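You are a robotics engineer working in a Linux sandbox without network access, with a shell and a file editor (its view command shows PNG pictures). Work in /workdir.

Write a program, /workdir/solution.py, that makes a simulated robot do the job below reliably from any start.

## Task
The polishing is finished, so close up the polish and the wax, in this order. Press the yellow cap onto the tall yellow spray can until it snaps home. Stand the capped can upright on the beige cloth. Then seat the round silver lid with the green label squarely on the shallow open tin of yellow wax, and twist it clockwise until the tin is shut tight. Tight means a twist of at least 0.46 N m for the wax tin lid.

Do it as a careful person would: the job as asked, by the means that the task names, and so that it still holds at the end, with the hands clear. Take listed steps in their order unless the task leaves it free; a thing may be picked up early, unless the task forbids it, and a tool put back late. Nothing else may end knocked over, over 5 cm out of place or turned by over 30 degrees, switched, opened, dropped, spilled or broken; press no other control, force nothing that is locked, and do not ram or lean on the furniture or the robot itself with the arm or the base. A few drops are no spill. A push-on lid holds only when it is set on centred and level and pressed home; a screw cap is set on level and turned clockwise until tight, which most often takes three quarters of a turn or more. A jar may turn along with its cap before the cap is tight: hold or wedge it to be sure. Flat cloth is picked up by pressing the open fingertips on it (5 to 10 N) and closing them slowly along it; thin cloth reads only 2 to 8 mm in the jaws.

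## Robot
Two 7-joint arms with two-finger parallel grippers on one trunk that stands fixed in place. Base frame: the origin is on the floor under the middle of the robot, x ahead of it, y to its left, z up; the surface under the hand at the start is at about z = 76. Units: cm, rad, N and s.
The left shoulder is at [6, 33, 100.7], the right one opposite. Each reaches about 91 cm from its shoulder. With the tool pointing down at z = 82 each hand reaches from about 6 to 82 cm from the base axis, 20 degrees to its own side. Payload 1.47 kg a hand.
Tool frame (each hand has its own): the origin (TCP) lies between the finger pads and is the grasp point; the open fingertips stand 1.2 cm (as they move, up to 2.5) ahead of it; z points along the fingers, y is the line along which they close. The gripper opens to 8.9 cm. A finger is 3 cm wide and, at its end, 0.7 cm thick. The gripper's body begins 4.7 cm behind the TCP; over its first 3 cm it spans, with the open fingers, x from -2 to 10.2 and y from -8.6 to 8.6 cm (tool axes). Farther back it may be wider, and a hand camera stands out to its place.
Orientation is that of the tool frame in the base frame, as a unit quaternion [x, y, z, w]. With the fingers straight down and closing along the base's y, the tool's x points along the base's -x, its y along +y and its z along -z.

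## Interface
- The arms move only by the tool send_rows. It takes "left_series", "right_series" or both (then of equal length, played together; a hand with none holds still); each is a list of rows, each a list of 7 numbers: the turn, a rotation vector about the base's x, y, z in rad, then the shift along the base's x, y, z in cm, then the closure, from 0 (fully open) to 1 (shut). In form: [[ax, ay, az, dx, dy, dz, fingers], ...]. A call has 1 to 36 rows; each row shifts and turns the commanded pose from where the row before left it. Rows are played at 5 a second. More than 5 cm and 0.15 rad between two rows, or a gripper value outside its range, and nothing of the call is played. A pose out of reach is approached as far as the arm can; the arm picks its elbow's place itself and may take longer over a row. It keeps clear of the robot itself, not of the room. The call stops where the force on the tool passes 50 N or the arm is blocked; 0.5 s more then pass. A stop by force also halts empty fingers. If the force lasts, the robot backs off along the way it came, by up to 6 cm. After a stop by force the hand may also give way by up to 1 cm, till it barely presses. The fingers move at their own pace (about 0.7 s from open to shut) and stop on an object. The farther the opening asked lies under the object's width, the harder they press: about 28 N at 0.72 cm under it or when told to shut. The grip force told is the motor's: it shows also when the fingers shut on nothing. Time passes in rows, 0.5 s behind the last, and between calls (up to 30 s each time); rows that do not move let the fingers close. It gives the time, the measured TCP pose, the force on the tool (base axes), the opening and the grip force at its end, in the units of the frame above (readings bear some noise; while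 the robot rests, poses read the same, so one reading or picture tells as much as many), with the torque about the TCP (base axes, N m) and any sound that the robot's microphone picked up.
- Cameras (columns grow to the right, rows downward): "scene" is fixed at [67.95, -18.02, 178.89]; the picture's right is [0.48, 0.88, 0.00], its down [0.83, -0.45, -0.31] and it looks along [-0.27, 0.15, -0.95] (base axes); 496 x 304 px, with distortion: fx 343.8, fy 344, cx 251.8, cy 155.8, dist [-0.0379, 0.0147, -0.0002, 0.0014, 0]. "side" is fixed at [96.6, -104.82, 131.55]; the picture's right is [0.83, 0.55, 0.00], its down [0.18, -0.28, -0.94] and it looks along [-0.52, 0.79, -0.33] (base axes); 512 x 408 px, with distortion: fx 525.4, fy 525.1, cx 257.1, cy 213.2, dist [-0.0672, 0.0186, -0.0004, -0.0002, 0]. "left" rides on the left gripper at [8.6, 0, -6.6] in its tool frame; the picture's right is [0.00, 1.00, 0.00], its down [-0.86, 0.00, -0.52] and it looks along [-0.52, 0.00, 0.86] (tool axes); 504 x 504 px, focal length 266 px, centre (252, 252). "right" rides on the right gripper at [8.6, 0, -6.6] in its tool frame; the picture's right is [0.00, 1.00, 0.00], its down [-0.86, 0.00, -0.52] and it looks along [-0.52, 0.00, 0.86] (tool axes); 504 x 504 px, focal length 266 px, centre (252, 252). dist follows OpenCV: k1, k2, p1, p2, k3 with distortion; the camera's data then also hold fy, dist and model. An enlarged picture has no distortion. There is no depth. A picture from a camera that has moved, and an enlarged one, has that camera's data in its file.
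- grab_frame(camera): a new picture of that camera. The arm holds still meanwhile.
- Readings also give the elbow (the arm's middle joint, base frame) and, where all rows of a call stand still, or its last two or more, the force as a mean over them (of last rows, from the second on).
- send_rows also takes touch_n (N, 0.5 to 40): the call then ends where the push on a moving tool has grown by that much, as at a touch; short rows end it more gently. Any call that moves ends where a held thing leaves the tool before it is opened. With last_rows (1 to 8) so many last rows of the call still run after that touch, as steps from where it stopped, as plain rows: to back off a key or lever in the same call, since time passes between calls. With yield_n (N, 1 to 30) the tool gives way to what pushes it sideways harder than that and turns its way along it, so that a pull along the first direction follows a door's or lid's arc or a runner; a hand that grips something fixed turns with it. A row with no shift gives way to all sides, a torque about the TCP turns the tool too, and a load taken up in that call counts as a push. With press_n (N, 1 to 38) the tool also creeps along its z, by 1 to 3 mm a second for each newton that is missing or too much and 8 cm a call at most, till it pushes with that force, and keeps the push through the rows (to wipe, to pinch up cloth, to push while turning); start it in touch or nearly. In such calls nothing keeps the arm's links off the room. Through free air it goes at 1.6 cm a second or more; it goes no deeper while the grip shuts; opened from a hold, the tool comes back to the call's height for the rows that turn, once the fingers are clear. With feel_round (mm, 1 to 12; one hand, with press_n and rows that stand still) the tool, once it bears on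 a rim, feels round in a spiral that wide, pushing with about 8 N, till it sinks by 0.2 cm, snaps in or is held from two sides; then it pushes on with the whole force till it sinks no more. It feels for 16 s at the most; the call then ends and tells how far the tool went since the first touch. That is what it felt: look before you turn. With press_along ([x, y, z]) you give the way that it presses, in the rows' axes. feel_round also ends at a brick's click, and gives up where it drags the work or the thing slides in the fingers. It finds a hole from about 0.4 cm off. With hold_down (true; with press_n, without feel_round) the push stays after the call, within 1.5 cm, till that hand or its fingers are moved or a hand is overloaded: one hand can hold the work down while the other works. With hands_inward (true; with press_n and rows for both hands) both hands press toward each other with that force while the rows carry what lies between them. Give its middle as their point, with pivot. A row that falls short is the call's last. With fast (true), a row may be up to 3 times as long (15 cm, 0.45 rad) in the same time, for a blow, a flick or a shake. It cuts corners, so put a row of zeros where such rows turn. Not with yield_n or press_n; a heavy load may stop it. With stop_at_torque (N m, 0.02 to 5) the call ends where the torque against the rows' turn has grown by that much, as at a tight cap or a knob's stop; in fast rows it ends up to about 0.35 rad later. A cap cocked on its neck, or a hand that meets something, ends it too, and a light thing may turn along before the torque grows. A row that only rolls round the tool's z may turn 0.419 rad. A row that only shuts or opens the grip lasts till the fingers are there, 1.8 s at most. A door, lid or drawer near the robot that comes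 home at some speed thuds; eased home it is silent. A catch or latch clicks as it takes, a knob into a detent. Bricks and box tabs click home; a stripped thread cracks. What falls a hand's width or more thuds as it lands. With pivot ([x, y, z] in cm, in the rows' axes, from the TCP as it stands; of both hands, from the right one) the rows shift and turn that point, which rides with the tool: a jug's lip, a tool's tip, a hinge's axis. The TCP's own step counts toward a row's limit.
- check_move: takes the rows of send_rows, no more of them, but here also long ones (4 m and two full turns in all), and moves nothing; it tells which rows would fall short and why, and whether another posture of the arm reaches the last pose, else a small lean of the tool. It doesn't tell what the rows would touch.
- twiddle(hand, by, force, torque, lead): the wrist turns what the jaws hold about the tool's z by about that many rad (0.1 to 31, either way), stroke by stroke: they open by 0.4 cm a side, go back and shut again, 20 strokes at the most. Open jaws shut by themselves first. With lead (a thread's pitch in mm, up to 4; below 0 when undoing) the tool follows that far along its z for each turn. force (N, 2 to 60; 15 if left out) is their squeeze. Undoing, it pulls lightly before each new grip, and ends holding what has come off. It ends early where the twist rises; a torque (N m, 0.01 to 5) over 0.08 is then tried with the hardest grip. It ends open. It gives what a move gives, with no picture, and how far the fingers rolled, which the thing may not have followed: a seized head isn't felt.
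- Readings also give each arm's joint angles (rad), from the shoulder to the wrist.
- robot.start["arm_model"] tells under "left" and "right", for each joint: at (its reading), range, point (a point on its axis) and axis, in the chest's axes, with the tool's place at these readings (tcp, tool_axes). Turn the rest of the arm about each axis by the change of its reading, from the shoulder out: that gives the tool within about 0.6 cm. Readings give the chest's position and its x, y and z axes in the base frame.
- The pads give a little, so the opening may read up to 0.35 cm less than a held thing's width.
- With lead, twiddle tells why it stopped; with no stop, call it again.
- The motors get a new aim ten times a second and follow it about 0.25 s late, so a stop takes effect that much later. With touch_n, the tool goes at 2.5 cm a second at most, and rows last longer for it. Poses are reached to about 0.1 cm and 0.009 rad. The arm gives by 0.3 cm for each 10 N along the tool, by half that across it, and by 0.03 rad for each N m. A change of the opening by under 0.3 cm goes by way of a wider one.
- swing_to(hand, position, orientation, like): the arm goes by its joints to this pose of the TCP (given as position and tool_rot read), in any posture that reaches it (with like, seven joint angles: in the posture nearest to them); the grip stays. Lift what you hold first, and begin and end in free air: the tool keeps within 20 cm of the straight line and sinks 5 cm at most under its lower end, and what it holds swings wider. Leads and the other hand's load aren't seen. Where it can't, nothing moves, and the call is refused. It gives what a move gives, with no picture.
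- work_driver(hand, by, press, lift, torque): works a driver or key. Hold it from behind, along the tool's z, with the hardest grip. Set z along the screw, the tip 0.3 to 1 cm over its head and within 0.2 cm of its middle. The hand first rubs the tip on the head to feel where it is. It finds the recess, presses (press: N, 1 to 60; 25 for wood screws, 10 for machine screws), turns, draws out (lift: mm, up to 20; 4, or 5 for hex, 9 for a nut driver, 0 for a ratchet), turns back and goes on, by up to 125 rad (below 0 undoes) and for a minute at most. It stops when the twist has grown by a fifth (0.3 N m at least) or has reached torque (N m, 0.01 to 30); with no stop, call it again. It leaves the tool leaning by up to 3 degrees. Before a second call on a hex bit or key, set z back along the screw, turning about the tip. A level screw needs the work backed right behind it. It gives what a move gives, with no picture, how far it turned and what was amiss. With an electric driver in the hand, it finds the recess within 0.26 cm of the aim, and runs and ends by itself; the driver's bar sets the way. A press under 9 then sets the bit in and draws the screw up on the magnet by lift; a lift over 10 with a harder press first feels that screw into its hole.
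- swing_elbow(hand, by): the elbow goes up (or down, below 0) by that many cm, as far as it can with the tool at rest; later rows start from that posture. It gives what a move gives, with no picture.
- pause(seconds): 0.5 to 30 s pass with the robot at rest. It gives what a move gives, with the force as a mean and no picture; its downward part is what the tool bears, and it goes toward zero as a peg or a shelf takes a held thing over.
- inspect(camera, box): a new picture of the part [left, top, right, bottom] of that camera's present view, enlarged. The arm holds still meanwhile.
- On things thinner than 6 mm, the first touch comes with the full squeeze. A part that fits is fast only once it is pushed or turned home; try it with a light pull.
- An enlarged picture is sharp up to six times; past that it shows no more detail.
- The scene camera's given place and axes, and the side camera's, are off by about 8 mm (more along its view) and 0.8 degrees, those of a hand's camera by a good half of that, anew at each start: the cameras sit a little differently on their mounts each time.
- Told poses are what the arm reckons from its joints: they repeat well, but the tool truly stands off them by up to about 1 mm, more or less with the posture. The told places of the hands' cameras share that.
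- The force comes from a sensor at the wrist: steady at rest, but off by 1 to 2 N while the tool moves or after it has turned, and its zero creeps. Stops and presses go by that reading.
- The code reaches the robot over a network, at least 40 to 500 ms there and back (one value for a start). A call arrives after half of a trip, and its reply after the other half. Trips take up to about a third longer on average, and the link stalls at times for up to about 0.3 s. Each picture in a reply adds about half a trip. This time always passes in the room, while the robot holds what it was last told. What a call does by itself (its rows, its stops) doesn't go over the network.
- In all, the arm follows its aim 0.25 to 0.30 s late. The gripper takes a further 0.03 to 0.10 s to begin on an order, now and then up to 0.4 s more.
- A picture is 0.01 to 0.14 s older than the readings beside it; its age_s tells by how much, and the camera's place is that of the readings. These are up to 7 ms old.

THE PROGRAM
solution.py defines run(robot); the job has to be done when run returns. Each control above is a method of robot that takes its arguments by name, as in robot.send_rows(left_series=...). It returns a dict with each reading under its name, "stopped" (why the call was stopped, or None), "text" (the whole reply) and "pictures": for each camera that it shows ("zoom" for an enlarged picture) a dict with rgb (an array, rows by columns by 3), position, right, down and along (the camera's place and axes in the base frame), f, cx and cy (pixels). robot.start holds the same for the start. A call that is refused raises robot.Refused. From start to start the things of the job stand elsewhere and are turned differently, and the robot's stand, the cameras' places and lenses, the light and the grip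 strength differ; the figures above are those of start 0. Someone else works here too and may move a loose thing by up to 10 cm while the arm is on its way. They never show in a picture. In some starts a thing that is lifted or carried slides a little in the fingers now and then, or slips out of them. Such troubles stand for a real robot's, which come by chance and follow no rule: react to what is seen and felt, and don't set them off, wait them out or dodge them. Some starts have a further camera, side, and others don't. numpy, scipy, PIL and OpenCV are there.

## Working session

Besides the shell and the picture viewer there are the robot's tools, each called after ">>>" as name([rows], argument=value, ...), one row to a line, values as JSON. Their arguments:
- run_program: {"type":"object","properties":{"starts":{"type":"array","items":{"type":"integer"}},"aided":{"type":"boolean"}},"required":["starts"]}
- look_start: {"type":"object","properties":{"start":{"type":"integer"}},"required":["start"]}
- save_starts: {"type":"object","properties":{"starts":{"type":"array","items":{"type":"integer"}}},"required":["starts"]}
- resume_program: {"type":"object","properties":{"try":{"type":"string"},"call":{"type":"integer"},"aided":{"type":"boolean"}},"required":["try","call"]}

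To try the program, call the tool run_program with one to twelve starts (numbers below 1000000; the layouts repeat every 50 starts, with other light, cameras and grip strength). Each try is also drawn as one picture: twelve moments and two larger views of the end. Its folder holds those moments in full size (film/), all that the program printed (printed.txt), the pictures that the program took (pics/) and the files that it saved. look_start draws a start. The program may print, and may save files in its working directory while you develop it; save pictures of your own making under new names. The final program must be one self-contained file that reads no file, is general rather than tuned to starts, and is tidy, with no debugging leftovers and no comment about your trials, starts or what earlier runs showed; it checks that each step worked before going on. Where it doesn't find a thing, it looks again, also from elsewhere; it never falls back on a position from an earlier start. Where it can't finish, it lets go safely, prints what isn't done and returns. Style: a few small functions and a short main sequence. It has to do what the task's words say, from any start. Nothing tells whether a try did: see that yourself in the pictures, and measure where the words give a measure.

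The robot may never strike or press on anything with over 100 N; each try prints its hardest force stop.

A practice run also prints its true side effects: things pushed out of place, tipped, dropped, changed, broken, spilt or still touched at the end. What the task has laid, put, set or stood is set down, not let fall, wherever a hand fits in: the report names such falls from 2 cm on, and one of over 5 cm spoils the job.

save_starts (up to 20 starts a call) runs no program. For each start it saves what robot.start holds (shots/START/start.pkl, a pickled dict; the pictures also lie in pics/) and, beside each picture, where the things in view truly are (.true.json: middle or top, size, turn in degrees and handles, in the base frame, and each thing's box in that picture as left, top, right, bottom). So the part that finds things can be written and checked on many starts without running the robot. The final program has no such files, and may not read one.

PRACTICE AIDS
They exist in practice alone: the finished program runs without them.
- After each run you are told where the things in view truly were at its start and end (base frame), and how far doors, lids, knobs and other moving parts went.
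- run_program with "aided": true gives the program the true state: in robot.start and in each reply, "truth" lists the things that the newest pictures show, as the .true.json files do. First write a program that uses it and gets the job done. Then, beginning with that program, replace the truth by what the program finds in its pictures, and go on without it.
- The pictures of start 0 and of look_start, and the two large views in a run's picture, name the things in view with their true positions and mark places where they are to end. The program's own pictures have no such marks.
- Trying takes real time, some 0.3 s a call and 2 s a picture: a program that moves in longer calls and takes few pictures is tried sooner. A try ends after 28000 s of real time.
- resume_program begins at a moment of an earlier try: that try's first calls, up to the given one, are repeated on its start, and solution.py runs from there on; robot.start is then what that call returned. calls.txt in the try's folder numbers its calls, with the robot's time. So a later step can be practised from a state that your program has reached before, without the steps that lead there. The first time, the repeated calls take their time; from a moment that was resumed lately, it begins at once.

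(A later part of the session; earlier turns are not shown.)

```bash
cd /workdir && sed -n '780,$p' solution.py
```

```text
        if not good.any():
            raise Setback(f"there is no free place for the {thing.name}")
        cost = apart(CELLS, thing.centre) - 4 * np.minimum(spare, 4 if thing.upright else 7)
        return CELLS[good][cost[good].argmin()]

    def release_pose(self, hand, spot):
        """A handy pose to let go in; a thing laid on its side is turned to suit the next grip as well."""
        def merit(pose):
            tilt = righting_pitch(hand.grasp[1]) - pose[4]
            next_grip = np.r_[pose[:3], hand.wrap(pose[3] + np.pi * (tilt < 0)), -LEAN, 0] if abs(tilt) > 0.8 else pose
            return self.handiness(hand, pose, hand.held) + self.handiness(hand, next_grip, hand.held)

        return max((placing_pose(hand, spot, BENCH, yaw) for yaw in hand.side * YAWS), key=merit)

    def put_down(self, hand):
        """Stand the held thing on a free patch of the bench."""
        can, cap = self.capped_can, self.cap
        if hand.held is can and not self.capped:   # the can has dropped out of its cap
            cap.centre, cap.axis, can.centre = can.centre + can.axis * (can.height - cap.height) / 2, can.axis, None
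            hand.hold(cap)
            self.glance([self.open_can])
        spot = self.free_spot(hand)
        pose = self.release_pose(hand, spot)
        if pose[4] > 2 * LEAN:   # by way of a swing, or the wrist may hang under the hand
            hand.travel(hand.high_over(pose))
        self.carry(hand, spot, pose[3])
        self.known[cell_of(spot)] = False   # stays so if something is met there
        self.touch_down(hand, spot, BENCH, 5)
        self.known[cell_of(spot)] = True
        hand.jaws(0)
        hand.rise()

    def make_ready(self, thing):
        """Find the thing, and see that it stands upright within reach of the right hand."""
        for _ in range(4):
            self.find(thing)
            hand = self.hand_for(thing.centre, thing.lying)
            if hand is self.right and thing.upright:
                return
            self.pick(hand, thing)
            self.put_down(hand)
        raise Setback(f"the {thing.name} could not be stood up")


def cell_of(points):
    index = np.rint(np.asarray(points)[..., :2] - CELLS[0, 0]).astype(int)
    return tuple(np.clip(index, 0, np.array(CELLS.shape[:2]) - 1).T)


def room_in(free):
    """For each cell, how far it is from the nearest one that is not free."""
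    return distance_transform_edt(np.pad(free, 1))[1:-1, 1:-1]


def cheapest_way(cost, start, goal):
    """A smooth line of places from start to goal, short and over cells that cost little."""
    steps = np.array([[1.4, 1, 1.4], [1, 99, 1], [1.4, 1, 1.4]])
    cost = cost + 0.03 * (apart(CELLS, start) + apart(CELLS, goal) - apart(start, goal))
    total = np.full(cost.shape, 1e6)
    total[cell_of(goal)] = 0
    for _ in range(sum(cost.shape)):
        total = np.minimum(total, grey_erosion(total, structure=-steps) + cost)
    cells, padded = [cell_of(start)], np.pad(total, 1, constant_values=1e7)
    while total[cells[-1]] > 0:
        i, j = cells[-1]
        di, dj = np.unravel_index((padded[i:i + 3, j:j + 3] + steps).argmin(), (3, 3))
        cells.append((i + di - 1, j + dj - 1))
    way = gaussian_filter1d([CELLS[cell] for cell in cells], 1.5, axis=0, mode="nearest")
    return np.vstack([start[:2], way[1:-1], goal[:2]])


def righting_pitch(axis):
    """The pitch that stands a thing upright whose axis, in the tool frame, is this."""
    return (np.arctan2(axis[0], -axis[2]) + 2.4) % (2 * np.pi) - 2.4


def placing_pose(hand, place, foot_z, yaw):
    """The pose that has the held thing upright over a place, or on its side if the hand may not lean that far."""
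    thing, (offset, axis) = hand.held, hand.grasp
    pitch = righting_pitch(axis)
    excess = pitch - np.clip(pitch, *PITCHES)
    topples = abs(excess) > 0.7 * np.arctan2(thing.radius, thing.height / 2)
    pitch = np.clip(pitch - topples * np.sign(excess) * np.pi / 2, *PITCHES)
    placed = replace(thing, axis=rotation(pose_at(place, 0, yaw, pitch)).apply(axis))
    return pose_at(place, foot_z + placed.half_height, yaw, pitch, offset)


# ---------------------------------------------------------------- the steps

CAP_SEAT = BENCH + 16.4   # height of the cap's rim when it is home
LID_SEAT = BENCH + 1.75   # height of the lid's rim where its thread begins
FINGERTIP = (1.4, 0, 2.5)  # the edge of the shut fingers that is lowest when they lean
TIGHT = 0.64              # N m; the 0.46 asked for, with the drag of pressing and the wrists' error
PRESSES = (10, 18, 25, 31, 36)   # N a hand, built up in stages so as not to overshoot
STROKE = 0.7              # rad


def survey(bench):
    """Look the bench over, and calibrate the right camera on the tin."""
    views = bench.glance([bench.tin, bench.lid, bench.cap, bench.open_can])
    bench.find(bench.tin)
    bench.find(bench.lid)
    bench.chart(views)


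def set_cap_on(bench):
    hand, can, cap = bench.right, bench.open_can, bench.cap
    bench.make_ready(can)
    bench.make_ready(cap)
    bench.pick(hand, cap)
    bench.carry_over(hand, can, lambda: -SQUARE, can.top + GAP + SAG)
    bench.touch_down(hand, can.centre, CAP_SEAT, 4)
    hand.jaws(0)
    bench.capped_can.centre = np.r_[can.centre[:2], BENCH + bench.capped_can.height / 2]


def press_cap_home(bench):
    hand, can = bench.right, bench.capped_can
    hand.travel(pose_at(can.centre, CLEAR_Z, -SQUARE))
    if not bench.spot(hand.look(), can):
        raise Setback("the cap is not on the can")
    hand.travel(pose_at(can.centre, can.top + 2, -SQUARE, -0.05, FINGERTIP))
    hand.jaws(1)
    if hand.to_height(can.top + 1.5, 0.12, touch_n=3):
        hand.send([hand.aim] * 18, press_n=27)
    hand.to_height(CLEAR_Z, 0.2)
    if not bench.capped:
        raise Setback("the cap did not snap home")


def cap_the_can(bench):
    bench.cloth.centre = None   # the can is stood on the cloth after this, wherever it is now
    if bench.capped_can.centre is None or not bench.search(bench.capped_can):
        bench.capped_can.centre = None
        set_cap_on(bench)
    press_cap_home(bench)


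def find_cloth(bench):
    cloth, hand = bench.cloth, bench.right
    last = [] if cloth.centre is None else [cloth.centre]
    for view in bench.tour([*last, *FURTHER_SURVEY[::-1], *SURVEY]):
        score, guess = best(pair for pair in sightings(view, cloth) if apart(pair[1].centre, hand.shoulder) < 75)
        if score > 0.8:
            cloth.centre = guess.centre
            return
    raise Setback("the cloth is nowhere to be seen")


def is_on_cloth(bench):
    can, cloth = bench.capped_can, bench.cloth
    return bench.capped and can.upright and cloth.centre is not None and apart(can.centre, cloth.centre) < 3


def stand_can_on_cloth(bench):
    hand, can, cloth = bench.right, bench.capped_can, bench.cloth
    if not bench.capped:
        cap_the_can(bench)
    bench.make_ready(can)
    if not is_on_cloth(bench):
        find_cloth(bench)
        bench.pick(hand, can)
        bench.carry_over(hand, cloth, lambda: -SQUARE, FLAT_Z + GAP)
        bench.touch_down(hand, cloth.centre, BENCH + 0.3, 8)
        hand.jaws(0)
        bench.find(can)
    if not is_on_cloth(bench):
        raise Setback("the can does not stand capped on the cloth")


def is_seated(lid):
    return lid.axis[2] > np.cos(0.052) and -0.55 < lid.centre[2] - lid.height / 2 - LID_SEAT < 0.12


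def room_to_turn(bench, yaw):
    """The yaws, clockwise from this one, through which the open hand can turn over the tin."""
    def is_clear(turned):
        pose = pose_at(bench.tin.centre, LID_SEAT + 0.6, turned)
        return clearance([pose], OPEN, bench.obstacles(bench.lid, bench.tin)) > 0

    return list(takewhile(is_clear, yaw - np.arange(0, 2.35, 0.1)))


def seat_the_lid(bench):
    """Set the lid on the tin and run it down its thread as far as the fingers have room."""
    hand, lid, tin = bench.right, bench.lid, bench.tin
    bench.make_ready(lid)
    if not is_seated(lid) and apart(lid.centre, tin.centre) < lid.radius:   # it lies askew on the tin
        bench.pick(hand, lid)
        bench.put_down(hand)
        bench.make_ready(lid)
    if not is_seated(lid):
        bench.find(tin)
        bench.pick(hand, lid)
        yaw = bench.carry_over(hand, tin, lambda: max(-YAWS[:32], key=lambda yaw: len(room_to_turn(bench, yaw))),
                               tin.top + 7)
        bench.touch_down(hand, tin.centre, LID_SEAT, 3)
        hand.send([hand.aim] * 6, press_n=7)
        rim = lid.centre[2] - lid.height / 2
        hand.send([hand.aim, *(placing_pose(hand, lid.centre, rim, turned) for turned in room_to_turn(bench, yaw))],
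                  press_n=7)
        hand.jaws(0)
        bench.find(lid)
    if not is_seated(lid):
        raise Setback("the lid does not sit squarely on the tin")
    tin.centre = np.r_[lid.centre[:2], tin.centre[2]]


def fingertip_pose(hand, centre, angle, z, radius=3.7):
    """The shut fingers, leaning outward, with their tip on the lid's top on this hand's side."""
    place = centre[:2] + hand.side * radius * np.array([-np.sin(angle), np.cos(angle)])
    return pose_at(place, z, hand.side * 1.5 * np.pi + angle, -LEAN, FINGERTIP)


def move_fingertips(bench, path, press=0):
    """Move both hands through (angle, z, radius) round the lid; gives the twist that they feel about it."""
    centre = bench.lid.centre
    right, left = poses = [[fingertip_pose(hand, centre, *point) for point in path] for hand in bench.hands]
    options = dict(press_n=press, press_along=[0, 0, -1]) if press else {}
    reply = bench.robot.send_rows(**bench.right.series(right), **bench.left.series(left), **options)
    for hand, way in zip(bench.hands, poses):
        hand.arrived(reply, way[-1])
    if reply["stopped"] or "out of reach" in reply["text"]:
        raise Setback("the hands were held up at the lid")
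    return sum(np.cross(hand.pose[:3] - centre, hand.force)[2] / 100 + hand.torque[2] for hand in bench.hands)


def twist_once(bench, start):
    """Press on the lid, which pins the tin to the bench, and turn it clockwise; gives the most twist felt."""
    z = bench.lid.top
    move_fingertips(bench, np.linspace((start, z + 5.5), (start, z + 0.5), 6))
    zero = move_fingertips(bench, [(start, z + 0.5)] * 3)
    twist, angle = zero, start
    with suppress(Setback):   # a stop only ends this stroke
        move_fingertips(bench, [(start, z + 0.5)] * 10, PRESSES[0])
        z = bench.right.pose[2] + rotation(bench.right.pose).apply(FINGERTIP)[2]
        for press in PRESSES[1:]:
            move_fingertips(bench, [(start, z)] * 4, press)
        while twist - zero < TIGHT + 0.08 and start - angle < STROKE - 0.05:
            angle -= 0.1
            twist = max(twist, move_fingertips(bench, [(angle + 0.05, z)] + [(angle, z)] * 3, PRESSES[-1]))
    zero = max(zero, move_fingertips(bench, [*np.linspace((angle, z), (angle, z + 3.2), 8), *[(angle, z + 3.2)] * 3]))
    move_fingertips(bench, np.linspace((angle, z + 3, 3.7), (start, z + 6.5, 6), 8))
    return twist - zero


def tighten_the_lid(bench):
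    lid = bench.lid

    def room(start):
        poses = [fingertip_pose(hand, lid.centre, start - turn, lid.top)
                 for hand in bench.hands for turn in np.linspace(0, STROKE, 5)]
        return min(clearance(poses, 0, bench.obstacles(lid, bench.tin)), 1.0) - 0.2 * abs(start - STROKE / 2)

    seat_the_lid(bench)
    start = max(np.linspace(-0.05, 0.75, 9), key=room)
    for hand in bench.hands:
        hand.jaws(1)
        hand.travel(fingertip_pose(hand, lid.centre, start, CLEAR_Z - 3, 9))
    move_fingertips(bench, np.linspace((start, CLEAR_Z - 3, 6), (start, lid.top + 6.5, 6), 8))
    for _ in range(10):
        before = lid.centre
        if not bench.spot(bench.right.look(), lid) or apart(before, lid.centre) > 1.5:
            raise Setback("the tin is not where it was")
        lid.centre[2] = before[2]
        if twist_once(bench, start) > TIGHT:
            move_fingertips(bench, np.linspace((start, lid.top + 7, 6), (start, CLEAR_Z - 3, 7), 8))
            return
    raise Setback("the lid does not get tight")


def let_go(bench):
    """Put down what is held, and take the hands up and clear."""
    for hand in bench.hands * 4:
        with suppress(Setback, bench.robot.Refused):
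            if hand.held:
                bench.put_down(hand)
    for hand in bench.hands:
        with suppress(Setback, bench.robot.Refused):
            if hand.held:
                hand.lower(BENCH, 5)
        with suppress(Setback, bench.robot.Refused):
            if hand.width > 0.5:
                hand.jaws(0)
            hand.rise()
    for hand in bench.hands:
        with suppress(Setback, bench.robot.Refused):
            hand.travel(hand.home)
            hand.jaws(0)


def attempt(step, bench):
    """Do a step, beginning it anew after each setback; tells whether it got done."""
    for _ in range(8):
        try:
            step(bench)
            return True
        except (Setback, bench.robot.Refused) as setback:
            print(f"Setback: {setback}")
            let_go(bench)
    return False


def run(robot):
    bench = Bench(robot)
    steps = [survey, cap_the_can, stand_can_on_cloth, tighten_the_lid,
             stand_can_on_cloth]   # the last only looks, unless the can has been moved meanwhile
    while steps and attempt(steps[0], bench):
        steps.pop(0)
    let_go(bench)
    undone = dict.fromkeys(step.__name__.replace("_", " ") for step in steps)
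    print("Not done: " + ", ".join(undone) if undone else "Done.")
```

>>> run_program(starts=[37,38,39,40,41,42,43,44,45,46,47,48])

```text
start 37: the program ran to its end; ended at 470 s after 257 calls; force stops 0; side effects: none; picture: runs/044_start37/film.png
truly, at the start (base frame, cm): furniture polish can middle [40.3, 28.2, 85.7], turned -127.0 degrees; polishing cloth middle [56.6, -32.0, 76.8], its own corners [[50.6, -19.0, 76.1], [58.4, -34.1, 76.1], [60.9, -44.9, 76.1], [70.4, -30.9, 76.1]], 70% lying open; wax tin middle [36.2, -15.3, 77.1], turned -90.0 degrees; wax tin lid middle [40.0, 3.0, 83.5], turned -90.0 degrees; maple test block middle [40.0, 3.0, 79.5], turned -90.0 degrees; lid middle [36.0, -25.0, 78.6], turned -90.0 degrees; cross screwdriver middle [54.5, -3.0, 77.5], turned -86.0 degrees
truly, at the end (base frame, cm): furniture polish can middle [57.5, -32.3, 85.9], turned -128.0 degrees; polishing cloth middle [56.7, -32.0, 76.5], its own corners [[50.6, -18.9, 76.1], [58.2, -34.1, 76.0], [60.9, -44.9, 76.1], [70.4, -30.9, 76.2]], 70% lying open; wax tin middle [36.3, -15.1, 77.1], turned -95.0 degrees; lid middle [57.4, -32.1, 95.1], turned -91.0 degrees; wax tin lid middle [36.3, -15.1, 78.1], turned 165.0 degrees
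truly, parts that move: third tuning key turns from 0 (shut) to 360 (open) degrees: 0 at the start, 0 to 0 on the way, 0 at the end; fifth tuning key turns from 0 (shut) to 360 (open) degrees: 0 at the start, 0 to 0 on the way, 0 at the end; sixth tuning key turns from 0 (shut) to 360 (open) degrees: -0 at the start, -0 to -0 on the way, -0 at the end; second tuning key turns from 0 (shut) to 360 (open) degrees: 0 at the start, 0 to 0 on the way, 0 at the end; fourth tuning key turns from 0 (shut) to 360 (open) degrees: -0 at the start, -0 to -0 on the way, -0 at the end; first tuning key turns from 0 (shut) to 360 (open) degrees: 0 at the start, 0 to 0 on the way, 0 at the end
Done.

start 38: the program ran to its end; ended at 467 s after 257 calls; force stops 0; side effects: none; picture: runs/044_start38/film.png
truly, at the start (base frame, cm): furniture polish can middle [49.7, 24.3, 85.7], turned -126.0 degrees; polishing cloth middle [61.6, -22.0, 76.8], its own corners [[55.6, -9.0, 76.1], [63.4, -24.1, 76.1], [65.9, -34.9, 76.1], [75.4, -20.9, 76.1]], 70% lying open; wax tin middle [37.0, -5.8, 77.1], turned -4.0 degrees; wax tin lid middle [45.0, 13.0, 83.5], turned -90.0 degrees; lid middle [41.0, -15.0, 78.6], turned -90.0 degrees; maple test block middle [45.0, 13.0, 79.5], turned -90.0 degrees; cross screwdriver middle [59.5, 7.0, 77.5], turned -86.0 degrees; spare pickup middle [65.5, 12.0, 76.8], turned -90.0 degrees
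truly, at the end (base frame, cm): furniture polish can middle [62.8, -23.8, 85.9], turned -126.0 degrees; polishing cloth middle [61.6, -22.0, 76.5], its own corners [[55.6, -8.9, 76.1], [63.2, -24.1, 76.0], [65.9, -34.9, 76.1], [75.4, -20.8, 76.3]], 70% lying open; wax tin middle [37.3, -5.8, 77.1], turned -13.0 degrees; lid middle [62.7, -23.6, 95.2], turned -92.0 degrees; wax tin lid middle [37.3, -5.8, 78.1], turned 159.0 degrees; guitar neck middle [63.9, -45.7, 78.7], turned -90.0 degrees; bench brush middle [61.8, 31.9, 78.3], turned -90.0 degrees
truly, parts that move: first tuning key turns from 0 (shut) to 360 (open) degrees: 0 at the start, 0 to 0 on the way, 0 at the end; second tuning key turns from 0 (shut) to 360 (open) degrees: 0 at the start, 0 to 0 on the way, 0 at the end; third tuning key turns from 0 (shut) to 360 (open) degrees: 0 at the start, 0 to 0 on the way, 0 at the end; fourth tuning key turns from 0 (shut) to 360 (open) degrees: -0 at the start, -0 to -0 on the way, -0 at the end; fifth tuning key turns from 0 (shut) to 360 (open) degrees: 0 at the start, 0 to 0 on the way, 0 at the end
Done.

start 39: the program ran to its end; ended at 468 s after 261 calls; force stops 0; side effects: none; picture: runs/044_start39/film.png
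truly, at the start (base frame, cm): furniture polish can middle [39.5, 2.2, 85.7], turned -130.0 degrees; polishing cloth middle [66.6, -27.0, 76.8], its own corners [[60.5, -14.0, 76.1], [68.4, -29.1, 76.1], [70.8, -39.9, 76.1], [80.4, -25.9, 76.1]], 70% lying open; wax tin middle [49.9, -5.5, 77.1], turned -9.0 degrees; wax tin lid middle [50.0, 8.0, 83.5], turned -90.0 degrees; lid middle [46.0, -20.0, 78.6], turned -90.0 degrees; maple test block middle [50.0, 8.0, 79.5], turned -90.0 degrees
truly, at the end (base frame, cm): furniture polish can middle [67.5, -27.8, 85.9], turned -131.0 degrees; polishing cloth middle [66.7, -27.0, 76.5], its own corners [[60.6, -13.9, 76.1], [68.2, -29.1, 76.0], [70.9, -39.9, 76.1], [80.4, -25.9, 76.3]], 70% lying open; wax tin middle [50.1, -5.0, 77.1], turned -32.0 degrees; lid middle [67.4, -27.6, 95.1], turned -91.0 degrees
truly, parts that move: first tuning key turns from 0 (shut) to 360 (open) degrees: 0 at the start, 0 to 0 on the way, 0 at the end; second tuning key turns from 0 (shut) to 360 (open) degrees: 0 at the start, 0 to 0 on the way, 0 at the end; third tuning key turns from 0 (shut) to 360 (open) degrees: 0 at the start, 0 to 0 on the way, 0 at the end; fourth tuning key turns from 0 (shut) to 360 (open) degrees: -0 at the start, -0 to -0 on the way, -0 at the end; fifth tuning key turns from 0 (shut) to 360 (open) degrees: 0 at the start, 0 to 0 on the way, 0 at the end
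Done.

start 40: the program ran to its end; ended at 521 s after 289 calls; force stops 0; side effects: none; picture: runs/044_start40/film.png
truly, at the start (base frame, cm): furniture polish can middle [43.6, 42.7, 85.7], turned 57.0 degrees; polishing cloth middle [61.6, -27.0, 76.8], its own corners [[55.6, -14.0, 76.1], [63.4, -29.1, 76.1], [65.9, -39.9, 76.1], [75.4, -25.9, 76.1]], 70% lying open; wax tin middle [37.0, -9.2, 77.1], turned 53.0 degrees; wax tin lid middle [45.0, 8.0, 83.5], turned -90.0 degrees; lid middle [41.0, -20.0, 78.6], turned -90.0 degrees; maple test block middle [45.0, 8.0, 79.5], turned -90.0 degrees
truly, at the end (base frame, cm): furniture polish can middle [62.7, -27.3, 85.9], turned 58.0 degrees; polishing cloth middle [61.6, -27.0, 76.6], its own corners [[55.6, -13.9, 76.1], [63.1, -29.2, 76.0], [65.9, -39.9, 76.1], [75.4, -25.8, 76.3]], 70% lying open; wax tin middle [37.3, -8.6, 77.1], turned 35.0 degrees; lid middle [62.6, -27.0, 95.1], turned -89.0 degrees; wax tin lid middle [37.3, -8.6, 78.1], turned 83.0 degrees
truly, parts that move: first tuning key turns from 0 (shut) to 360 (open) degrees: 0 at the start, 0 to 0 on the way, 0 at the end; third tuning key turns from 0 (shut) to 360 (open) degrees: 0 at the start, 0 to 0 on the way, 0 at the end; fourth tuning key turns from 0 (shut) to 360 (open) degrees: -0 at the start, -0 to -0 on the way, -0 at the end; fifth tuning key turns from 0 (shut) to 360 (open) degrees: 0 at the start, 0 to 0 on the way, 0 at the end; second tuning key turns from 0 (shut) to 360 (open) degrees: 0 at the start, 0 to 0 on the way, 0 at the end
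Done.

start 41: the program ran to its end; ended at 468 s after 255 calls; force stops 0; side effects: none; picture: runs/044_start41/film.png
truly, at the start (base frame, cm): furniture polish can middle [36.3, 43.5, 85.7], turned 57.0 degrees; polishing cloth middle [56.6, -22.0, 76.8], its own corners [[50.5, -9.0, 76.1], [58.4, -24.1, 76.1], [60.9, -34.9, 76.1], [70.4, -20.9, 76.1]], 70% lying open; wax tin middle [29.4, -3.7, 77.1], turned -102.0 degrees; wax tin lid middle [40.0, 13.0, 83.5], turned -90.0 degrees; lid middle [36.0, -15.0, 78.6], turned -90.0 degrees; maple test block middle [40.0, 13.0, 79.5], turned -90.0 degrees; bench brush middle [56.8, 31.9, 78.3], turned -90.0 degrees
truly, at the end (base frame, cm): furniture polish can middle [58.0, -22.7, 85.9], turned 62.0 degrees; polishing cloth middle [56.7, -22.0, 76.6], its own corners [[50.6, -8.9, 76.1], [58.2, -24.1, 76.0], [60.9, -34.9, 76.1], [70.4, -20.9, 76.2]], 70% lying open; wax tin middle [29.4, -3.6, 77.1], turned -109.0 degrees; lid middle [57.9, -22.4, 95.1], turned -85.0 degrees; guitar neck middle [58.9, -45.7, 78.7], turned -90.0 degrees; bench brush middle [56.8, 31.9, 78.3], turned -90.0 degrees; wax tin lid middle [29.4, -3.6, 78.1], turned 162.0 degrees
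truly, parts that move: first tuning key turns from 0 (shut) to 360 (open) degrees: 0 at the start, 0 to 0 on the way, 0 at the end; second tuning key turns from 0 (shut) to 360 (open) degrees: 0 at the start, 0 to 0 on the way, 0 at the end; third tuning key turns from 0 (shut) to 360 (open) degrees: 0 at the start, 0 to 0 on the way, 0 at the end; fourth tuning key turns from 0 (shut) to 360 (open) degrees: -0 at the start, -0 to -0 on the way, -0 at the end
Done.

start 42: the program ran to its end; ended at 979 s after 524 calls; force stops 0; side effects: none; picture: runs/044_start42/film.png
truly, at the start (base frame, cm): furniture polish can middle [47.4, 35.3, 85.7], turned 34.0 degrees; polishing cloth middle [61.6, -32.0, 76.8], its own corners [[55.5, -19.0, 76.1], [63.4, -34.1, 76.1], [65.8, -44.9, 76.1], [75.4, -30.9, 76.1]], 70% lying open; wax tin middle [43.9, -7.1, 77.1], turned 88.0 degrees; wax tin lid middle [45.0, 3.0, 83.5], turned -90.0 degrees; lid middle [41.0, -25.0, 78.6], turned -90.0 degrees; maple test block middle [45.0, 3.0, 79.5], turned -90.0 degrees; cross screwdriver middle [59.5, -3.0, 77.5], turned -86.0 degrees
truly, at the end (base frame, cm): furniture polish can middle [63.5, -32.8, 85.9], turned 47.0 degrees; polishing cloth middle [63.0, -32.6, 76.4], its own corners [[58.6, -18.8, 76.2], [63.5, -35.1, 76.0], [66.3, -46.1, 76.1], [76.8, -32.8, 76.1]], 72% lying open; wax tin middle [43.9, -7.1, 77.1], turned 88.0 degrees; lid middle [37.9, -25.1, 78.6], turned -34.0 degrees
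truly, parts that move: first tuning key turns from 0 (shut) to 360 (open) degrees: 0 at the start, 0 to 0 on the way, 0 at the end; second tuning key turns from 0 (shut) to 360 (open) degrees: 0 at the start, 0 to 0 on the way, 0 at the end; third tuning key turns from 0 (shut) to 360 (open) degrees: 0 at the start, 0 to 0 on the way, 0 at the end; fourth tuning key turns from 0 (shut) to 360 (open) degrees: -0 at the start, -0 to -0 on the way, -0 at the end; sixth tuning key turns from 0 (shut) to 360 (open) degrees: -0 at the start, -0 to -0 on the way, -0 at the end; guitar volume knob turns from 0 (shut) to 270 (open) degrees: 270 at the start, 270 to 270 on the way, 270 at the end; inner tone knob turns from 0 (shut) to 270 (open) degrees: 135 at the start, 135 to 135 on the way, 135 at the end; fifth tuning key turns from 0 (shut) to 360 (open) degrees: 0 at the start, 0 to 0 on the way, 0 at the end
Setback: the cap came off the can
Setback: the spray can slipped out of the fingers
Setback: the spray can slipped out of the fingers
Setback: the spray can slipped out of the fingers
Setback: the cap came off the can
Setback: the spray can slipped out of the fingers
Setback: the cap came off the can
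Setback: the yellow cap slipped out of the fingers
Not done: stand can on cloth, tighten the lid

start 43: the program ran to its end; ended at 949 s after 454 calls; force stops 0; side effects: none; picture: runs/044_start43/film.png
truly, at the start (base frame, cm): furniture polish can middle [39.1, 40.4, 85.7], turned -85.0 degrees; polishing cloth middle [56.6, -27.0, 76.8], its own corners [[50.5, -14.0, 76.1], [58.4, -29.1, 76.1], [60.8, -39.9, 76.1], [70.4, -25.9, 76.1]], 70% lying open; wax tin middle [39.5, -3.7, 77.1], turned -25.0 degrees; wax tin lid middle [40.0, 8.0, 83.5], turned -90.0 degrees; lid middle [36.0, -20.0, 78.6], turned -90.0 degrees; maple test block middle [40.0, 8.0, 79.5], turned -90.0 degrees; cross screwdriver middle [54.5, 2.0, 77.5], turned -86.0 degrees; penlight battery middle [64.0, -6.5, 78.5], turned -90.0 degrees; bench brush middle [56.8, 26.9, 78.3], turned -90.0 degrees; spare pickup middle [60.5, 7.0, 76.8], turned -90.0 degrees
truly, at the end (base frame, cm): furniture polish can middle [53.3, -28.2, 85.9], turned 28.0 degrees; polishing cloth middle [57.9, -27.3, 76.5], its own corners [[52.3, -14.0, 76.7], [59.0, -29.6, 76.1], [61.2, -40.2, 76.1], [71.4, -26.6, 76.1]], 68% lying open; wax tin middle [39.5, -3.7, 77.1], turned -25.0 degrees; lid middle [54.1, -28.2, 95.4], turned 80.0 degrees; guitar neck middle [58.9, -50.7, 78.7], turned -90.0 degrees; bench brush middle [56.8, 26.9, 78.3], turned -90.0 degrees
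truly, parts that move: first tuning key turns from 0 (shut) to 360 (open) degrees: 0 at the start, 0 to 0 on the way, 0 at the end; second tuning key turns from 0 (shut) to 360 (open) degrees: 0 at the start, 0 to 0 on the way, 0 at the end; third tuning key turns from 0 (shut) to 360 (open) degrees: 0 at the start, 0 to 0 on the way, 0 at the end; fourth tuning key turns from 0 (shut) to 360 (open) degrees: -0 at the start, -0 to -0 on the way, -0 at the end; sixth tuning key turns from 0 (shut) to 360 (open) degrees: -0 at the start, -0 to -0 on the way, -0 at the end; fifth tuning key turns from 0 (shut) to 360 (open) degrees: 0 at the start, 0 to 0 on the way, 0 at the end
Setback: the cap came off the can
Setback: the cap came off the can
Setback: the cap is not on the can
Setback: the cap did not snap home
Setback: the cap did not snap home
Setback: the cap did not snap home
Setback: the cap did not snap home
Setback: the cap did not snap home
Not done: stand can on cloth, tighten the lid

start 44: the program ran to its end; ended at 578 s after 297 calls; force stops 0; side effects: none; picture: runs/044_start44/film.png
truly, at the start (base frame, cm): furniture polish can middle [49.5, 21.8, 85.7], turned -151.0 degrees; polishing cloth middle [61.6, -27.0, 76.8], its own corners [[55.5, -14.0, 76.1], [63.4, -29.1, 76.1], [65.8, -39.9, 76.1], [75.4, -25.9, 76.1]], 70% lying open; wax tin middle [43.1, -9.5, 77.1], turned -125.0 degrees; lid middle [41.0, -20.0, 78.6], turned -90.0 degrees; wax tin lid middle [45.0, 8.0, 83.5], turned -90.0 degrees; maple test block middle [45.0, 8.0, 79.5], turned -90.0 degrees
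truly, at the end (base frame, cm): furniture polish can middle [62.5, -27.3, 85.9], turned -153.0 degrees; polishing cloth middle [61.6, -27.0, 76.5], its own corners [[55.6, -13.9, 76.1], [63.1, -29.2, 76.0], [65.9, -39.9, 76.1], [75.4, -25.9, 76.2]], 70% lying open; wax tin middle [43.1, -9.3, 77.1], turned -130.0 degrees; lid middle [62.4, -27.1, 95.1], turned -98.0 degrees; wax tin lid middle [43.1, -9.3, 78.1], turned 165.0 degrees
truly, parts that move: sixth tuning key turns from 0 (shut) to 360 (open) degrees: -0 at the start, -0 to -0 on the way, -0 at the end; first tuning key turns from 0 (shut) to 360 (open) degrees: 0 at the start, 0 to 0 on the way, 0 at the end; second tuning key turns from 0 (shut) to 360 (open) degrees: 0 at the start, 0 to 0 on the way, 0 at the end; third tuning key turns from 0 (shut) to 360 (open) degrees: 0 at the start, 0 to 0 on the way, 0 at the end; fourth tuning key turns from 0 (shut) to 360 (open) degrees: -0 at the start, -0 to -0 on the way, -0 at the end
Setback: the spray can slid in the fingers
Setback: the capped can slid in the fingers
Done.

start 45: the program ran to its end; ended at 523 s after 274 calls; force stops 0; side effects: none; picture: runs/044_start45/film.png
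truly, at the start (base frame, cm): furniture polish can middle [45.3, 33.5, 85.7], turned 8.0 degrees; polishing cloth middle [56.6, -27.0, 76.8], its own corners [[50.5, -14.0, 76.1], [58.4, -29.1, 76.1], [60.8, -39.9, 76.1], [70.4, -25.9, 76.1]], 70% lying open; wax tin middle [29.8, 8.6, 77.1], turned -47.0 degrees; lid middle [36.0, -20.0, 78.6], turned -90.0 degrees; wax tin lid middle [40.0, 8.0, 83.5], turned -90.0 degrees; maple test block middle [40.0, 8.0, 79.5], turned -90.0 degrees; cross screwdriver middle [54.5, 2.0, 77.5], turned -86.0 degrees; penlight battery middle [64.0, -6.5, 78.5], turned -90.0 degrees; spare pickup middle [60.5, 7.0, 76.8], turned -90.0 degrees
truly, at the end (base frame, cm): furniture polish can middle [57.5, -27.3, 85.9], turned 9.0 degrees; polishing cloth middle [56.7, -27.0, 76.5], its own corners [[50.6, -13.9, 76.1], [58.2, -29.1, 76.0], [60.9, -40.0, 76.1], [70.4, -25.9, 76.2]], 69% lying open; wax tin middle [29.7, 9.1, 77.1], turned -63.0 degrees; lid middle [57.4, -27.2, 95.1], turned -91.0 degrees; guitar neck middle [58.9, -50.7, 78.7], turned -90.0 degrees; bench brush middle [56.8, 26.9, 78.3], turned -90.0 degrees
truly, parts that move: tools drawer slides from 0 (shut) to 400 (open) mm: 0 at the start, 0 to 0 on the way, 0 at the end; first tuning key turns from 0 (shut) to 360 (open) degrees: 0 at the start, 0 to 0 on the way, 0 at the end; second tuning key turns from 0 (shut) to 360 (open) degrees: 0 at the start, 0 to 0 on the way, 0 at the end; third tuning key turns from 0 (shut) to 360 (open) degrees: 0 at the start, 0 to 0 on the way, 0 at the end; fourth tuning key turns from 0 (shut) to 360 (open) degrees: -0 at the start, -0 to -0 on the way, -0 at the end; fifth tuning key turns from 0 (shut) to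 360 (open) degrees: 0 at the start, 0 to 0 on the way, 0 at the end
Done.

start 46: the program ran to its end; ended at 549 s after 281 calls; force stops 0; side effects: none; picture: runs/044_start46/film.png
truly, at the start (base frame, cm): furniture polish can middle [52.2, 32.3, 85.7], turned 98.0 degrees; polishing cloth middle [61.6, -32.0, 76.8], its own corners [[55.5, -19.0, 76.1], [63.4, -34.1, 76.1], [65.8, -44.9, 76.1], [75.4, -30.9, 76.1]], 70% lying open; wax tin middle [38.2, -7.8, 77.1], turned 50.0 degrees; wax tin lid middle [45.0, 3.0, 83.5], turned -90.0 degrees; lid middle [41.0, -25.0, 78.6], turned -90.0 degrees; maple test block middle [45.0, 3.0, 79.5], turned -90.0 degrees; cross screwdriver middle [59.5, -3.0, 77.5], turned -86.0 degrees
truly, at the end (base frame, cm): furniture polish can middle [63.0, -32.2, 85.9], turned 99.0 degrees; polishing cloth middle [61.6, -32.0, 76.6], its own corners [[55.7, -18.9, 76.1], [63.0, -34.2, 76.0], [65.9, -44.9, 76.1], [75.4, -30.8, 76.3]], 70% lying open; wax tin middle [38.3, -7.6, 77.1], turned 42.0 degrees; lid middle [63.0, -32.0, 95.1], turned -90.0 degrees; wax tin lid middle [38.3, -7.6, 78.1], turned 162.0 degrees
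truly, parts that move: first tuning key turns from 0 (shut) to 360 (open) degrees: 0 at the start, 0 to 0 on the way, 0 at the end; second tuning key turns from 0 (shut) to 360 (open) degrees: 0 at the start, 0 to 0 on the way, 0 at the end; third tuning key turns from 0 (shut) to 360 (open) degrees: 0 at the start, 0 to 0 on the way, 0 at the end; fourth tuning key turns from 0 (shut) to 360 (open) degrees: -0 at the start, -0 to -0 on the way, -0 at the end; fifth tuning key turns from 0 (shut) to 360 (open) degrees: 0 at the start, 0 to 0 on the way, 0 at the end
Setback: the spray can slipped out of the fingers
Done.

start 47: the program ran to its end; ended at 463 s after 256 calls; force stops 0; side effects: none; picture: runs/044_start47/film.png
truly, at the start (base frame, cm): furniture polish can middle [51.4, 32.6, 85.7], turned 77.0 degrees; polishing cloth middle [61.6, -27.0, 76.8], its own corners [[55.5, -14.0, 76.1], [63.4, -29.1, 76.1], [65.8, -39.9, 76.1], [75.4, -25.9, 76.1]], 70% lying open; wax tin middle [38.4, -7.1, 77.1], turned -49.0 degrees; wax tin lid middle [45.0, 8.0, 83.5], turned -90.0 degrees; maple test block middle [45.0, 8.0, 79.5], turned -90.0 degrees; lid middle [41.0, -20.0, 78.6], turned -90.0 degrees; bench brush middle [61.8, 26.9, 78.3], turned -90.0 degrees; cross screwdriver middle [59.5, 2.0, 77.5], turned -86.0 degrees; spare pickup middle [65.5, 7.0, 76.8], turned -90.0 degrees; pencil middle [69.5, 25.5, 76.4], turned -81.0 degrees
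truly, at the end (base frame, cm): furniture polish can middle [62.7, -27.2, 85.9], turned 77.0 degrees; polishing cloth middle [61.6, -27.0, 76.6], its own corners [[55.6, -13.9, 76.1], [63.1, -29.2, 76.0], [65.9, -39.9, 76.1], [75.4, -25.9, 76.2]], 70% lying open; wax tin middle [38.7, -7.0, 77.1], turned -61.0 degrees; lid middle [62.6, -26.9, 95.1], turned -90.0 degrees; wax tin lid middle [38.7, -7.0, 78.1], turned 157.0 degrees
truly, parts that move: first tuning key turns from 0 (shut) to 360 (open) degrees: 0 at the start, 0 to 0 on the way, 0 at the end; second tuning key turns from 0 (shut) to 360 (open) degrees: 0 at the start, 0 to 0 on the way, 0 at the end; third tuning key turns from 0 (shut) to 360 (open) degrees: 0 at the start, 0 to 0 on the way, 0 at the end; fourth tuning key turns from 0 (shut) to 360 (open) degrees: -0 at the start, -0 to -0 on the way, -0 at the end; fifth tuning key turns from 0 (shut) to 360 (open) degrees: 0 at the start, 0 to 0 on the way, 0 at the end; sixth tuning key turns from 0 (shut) to 360 (open) degrees: -0 at the start, -0 to -0 on the way, -0 at the end
Done.

start 48: the program ran to its end; ended at 536 s after 255 calls; force stops 0; side effects: none; picture: runs/044_start48/film.png
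truly, at the start (base frame, cm): furniture polish can middle [41.5, 34.0, 85.7], turned 24.0 degrees; polishing cloth middle [56.6, -27.0, 76.8], its own corners [[50.5, -14.0, 76.1], [58.4, -29.1, 76.1], [60.8, -39.9, 76.1], [70.4, -25.9, 76.1]], 70% lying open; wax tin middle [34.3, -4.5, 77.1], turned 108.0 degrees; wax tin lid middle [40.0, 8.0, 83.5], turned -90.0 degrees; maple test block middle [40.0, 8.0, 79.5], turned -90.0 degrees; lid middle [36.0, -20.0, 78.6], turned -90.0 degrees; cross screwdriver middle [54.5, 2.0, 77.5], turned -86.0 degrees; bench brush middle [56.8, 26.9, 78.3], turned -90.0 degrees; spare pickup middle [60.5, 7.0, 76.8], turned -90.0 degrees
truly, at the end (base frame, cm): furniture polish can middle [58.0, -27.9, 85.9], turned 27.0 degrees; polishing cloth middle [56.6, -27.0, 76.6], its own corners [[50.6, -13.9, 76.1], [58.2, -29.1, 76.0], [60.9, -39.9, 76.1], [70.4, -25.9, 76.3]], 70% lying open; wax tin middle [34.5, -4.4, 77.1], turned 103.0 degrees; lid middle [57.9, -27.6, 95.1], turned -88.0 degrees; guitar neck middle [58.9, -50.7, 78.7], turned -90.0 degrees; wax tin lid middle [34.5, -4.4, 78.1], turned 170.0 degrees; bench brush middle [56.8, 26.9, 78.3], turned -90.0 degrees
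truly, parts that move: second tuning key turns from 0 (shut) to 360 (open) degrees: 0 at the start, 0 to 0 on the way, 0 at the end; third tuning key turns from 0 (shut) to 360 (open) degrees: 0 at the start, 0 to 0 on the way, 0 at the end; first tuning key turns from 0 (shut) to 360 (open) degrees: 0 at the start, 0 to 0 on the way, 0 at the end; fourth tuning key turns from 0 (shut) to 360 (open) degrees: -0 at the start, -0 to -0 on the way, -0 at the end; fifth tuning key turns from 0 (shut) to 360 (open) degrees: 0 at the start, 0 to 0 on the way, 0 at the end
Done.
```

```bash
cd /workdir; cp solution.py exp/final_044.py; ls runs/044_start42 runs/044_start42/film; ls runs/044_start42/pics | wc -l; head -c 1500 runs/044_start42/calls.txt; echo; grep -n -i "pop\|snap\|thud\|stopped\|left the" runs/044_start42/calls.txt | cut -c1-260 | head -60
```

```text
runs/044_start42:
calls.txt
film
film.png
pics
printed.txt
solution.py

runs/044_start42/film:
00_0s.png
01_45s.png
02_72s.png
03_112s.png
04_165s.png
05_231s.png
06_292s.png
07_413s.png
08_578s.png
09_754s.png
10_838s.png
11_979s.png
322
1 1.8 s swing_to
2 3.4 s swing_to
3 3.5 s grab_frame
4 4.9 s swing_to
5 5.0 s grab_frame
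6 6.5 s swing_to
7 9.1 s swing_to
8 9.2 s grab_frame
9 11.4 s swing_to
10 11.5 s grab_frame
11 12.7 s swing_to
12 12.7 s grab_frame
13 20.0 s swing_to
14 20.1 s grab_frame
15 22.0 s swing_to
16 22.1 s inspect
17 24.8 s send_rows
18 24.9 s inspect
19 27.9 s send_rows
20 27.9 s inspect
21 30.6 s send_rows
22 30.7 s inspect
23 32.0 s send_rows
24 37.2 s swing_to
25 37.3 s grab_frame
26 39.0 s swing_to
27 39.0 s inspect
28 41.7 s send_rows
29 41.7 s inspect
30 44.6 s send_rows
31 44.7 s inspect
32 47.5 s send_rows
33 47.5 s inspect
34 48.8 s send_rows
35 54.6 s swing_to
36 56.2 s swing_to
37 56.2 s grab_frame
38 57.6 s swing_to
39 57.6 s inspect
40 60.4 s send_rows
41 60.4 s inspect
42 63.3 s send_rows
43 63.4 s inspect
44 66.0 s send_rows
45 66.1 s inspect
46 67.3 s send_rows
47 68.3 s send_rows
48 72.3 s swing_to
49 76.3 s send_rows
50 76.3 s grab_frame
51 77.2 s send_rows
52 82.0 s send_rows
53 83.7 s send_rows
54 85.0 s send_rows
55 88.3 s send_rows
56 88.4 s grab_frame
57 90.5 s send_rows
58 93.8 s send_rows
59 95.0 s send_rows
60 97.0 s send_rows
61 99.4 s swing_to
62 102.3 s swing_to
63 102.4 s grab_frame
64 103.6 s swing_to
65 103.6 s inspect
66 106.3 s send_rows
67 106.3 s inspect
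68 109.2 s send_rows
69 109.3 s inspect
70 112.0 s send_rows
71 112.0 s inspect
72 114.0 s send_rows
73 120.1 s swing_to
74 120.1 s grab_frame
75 121.5 s swing_to
76 121.6 s inspect
77 124.2 s send_rows
78 
```

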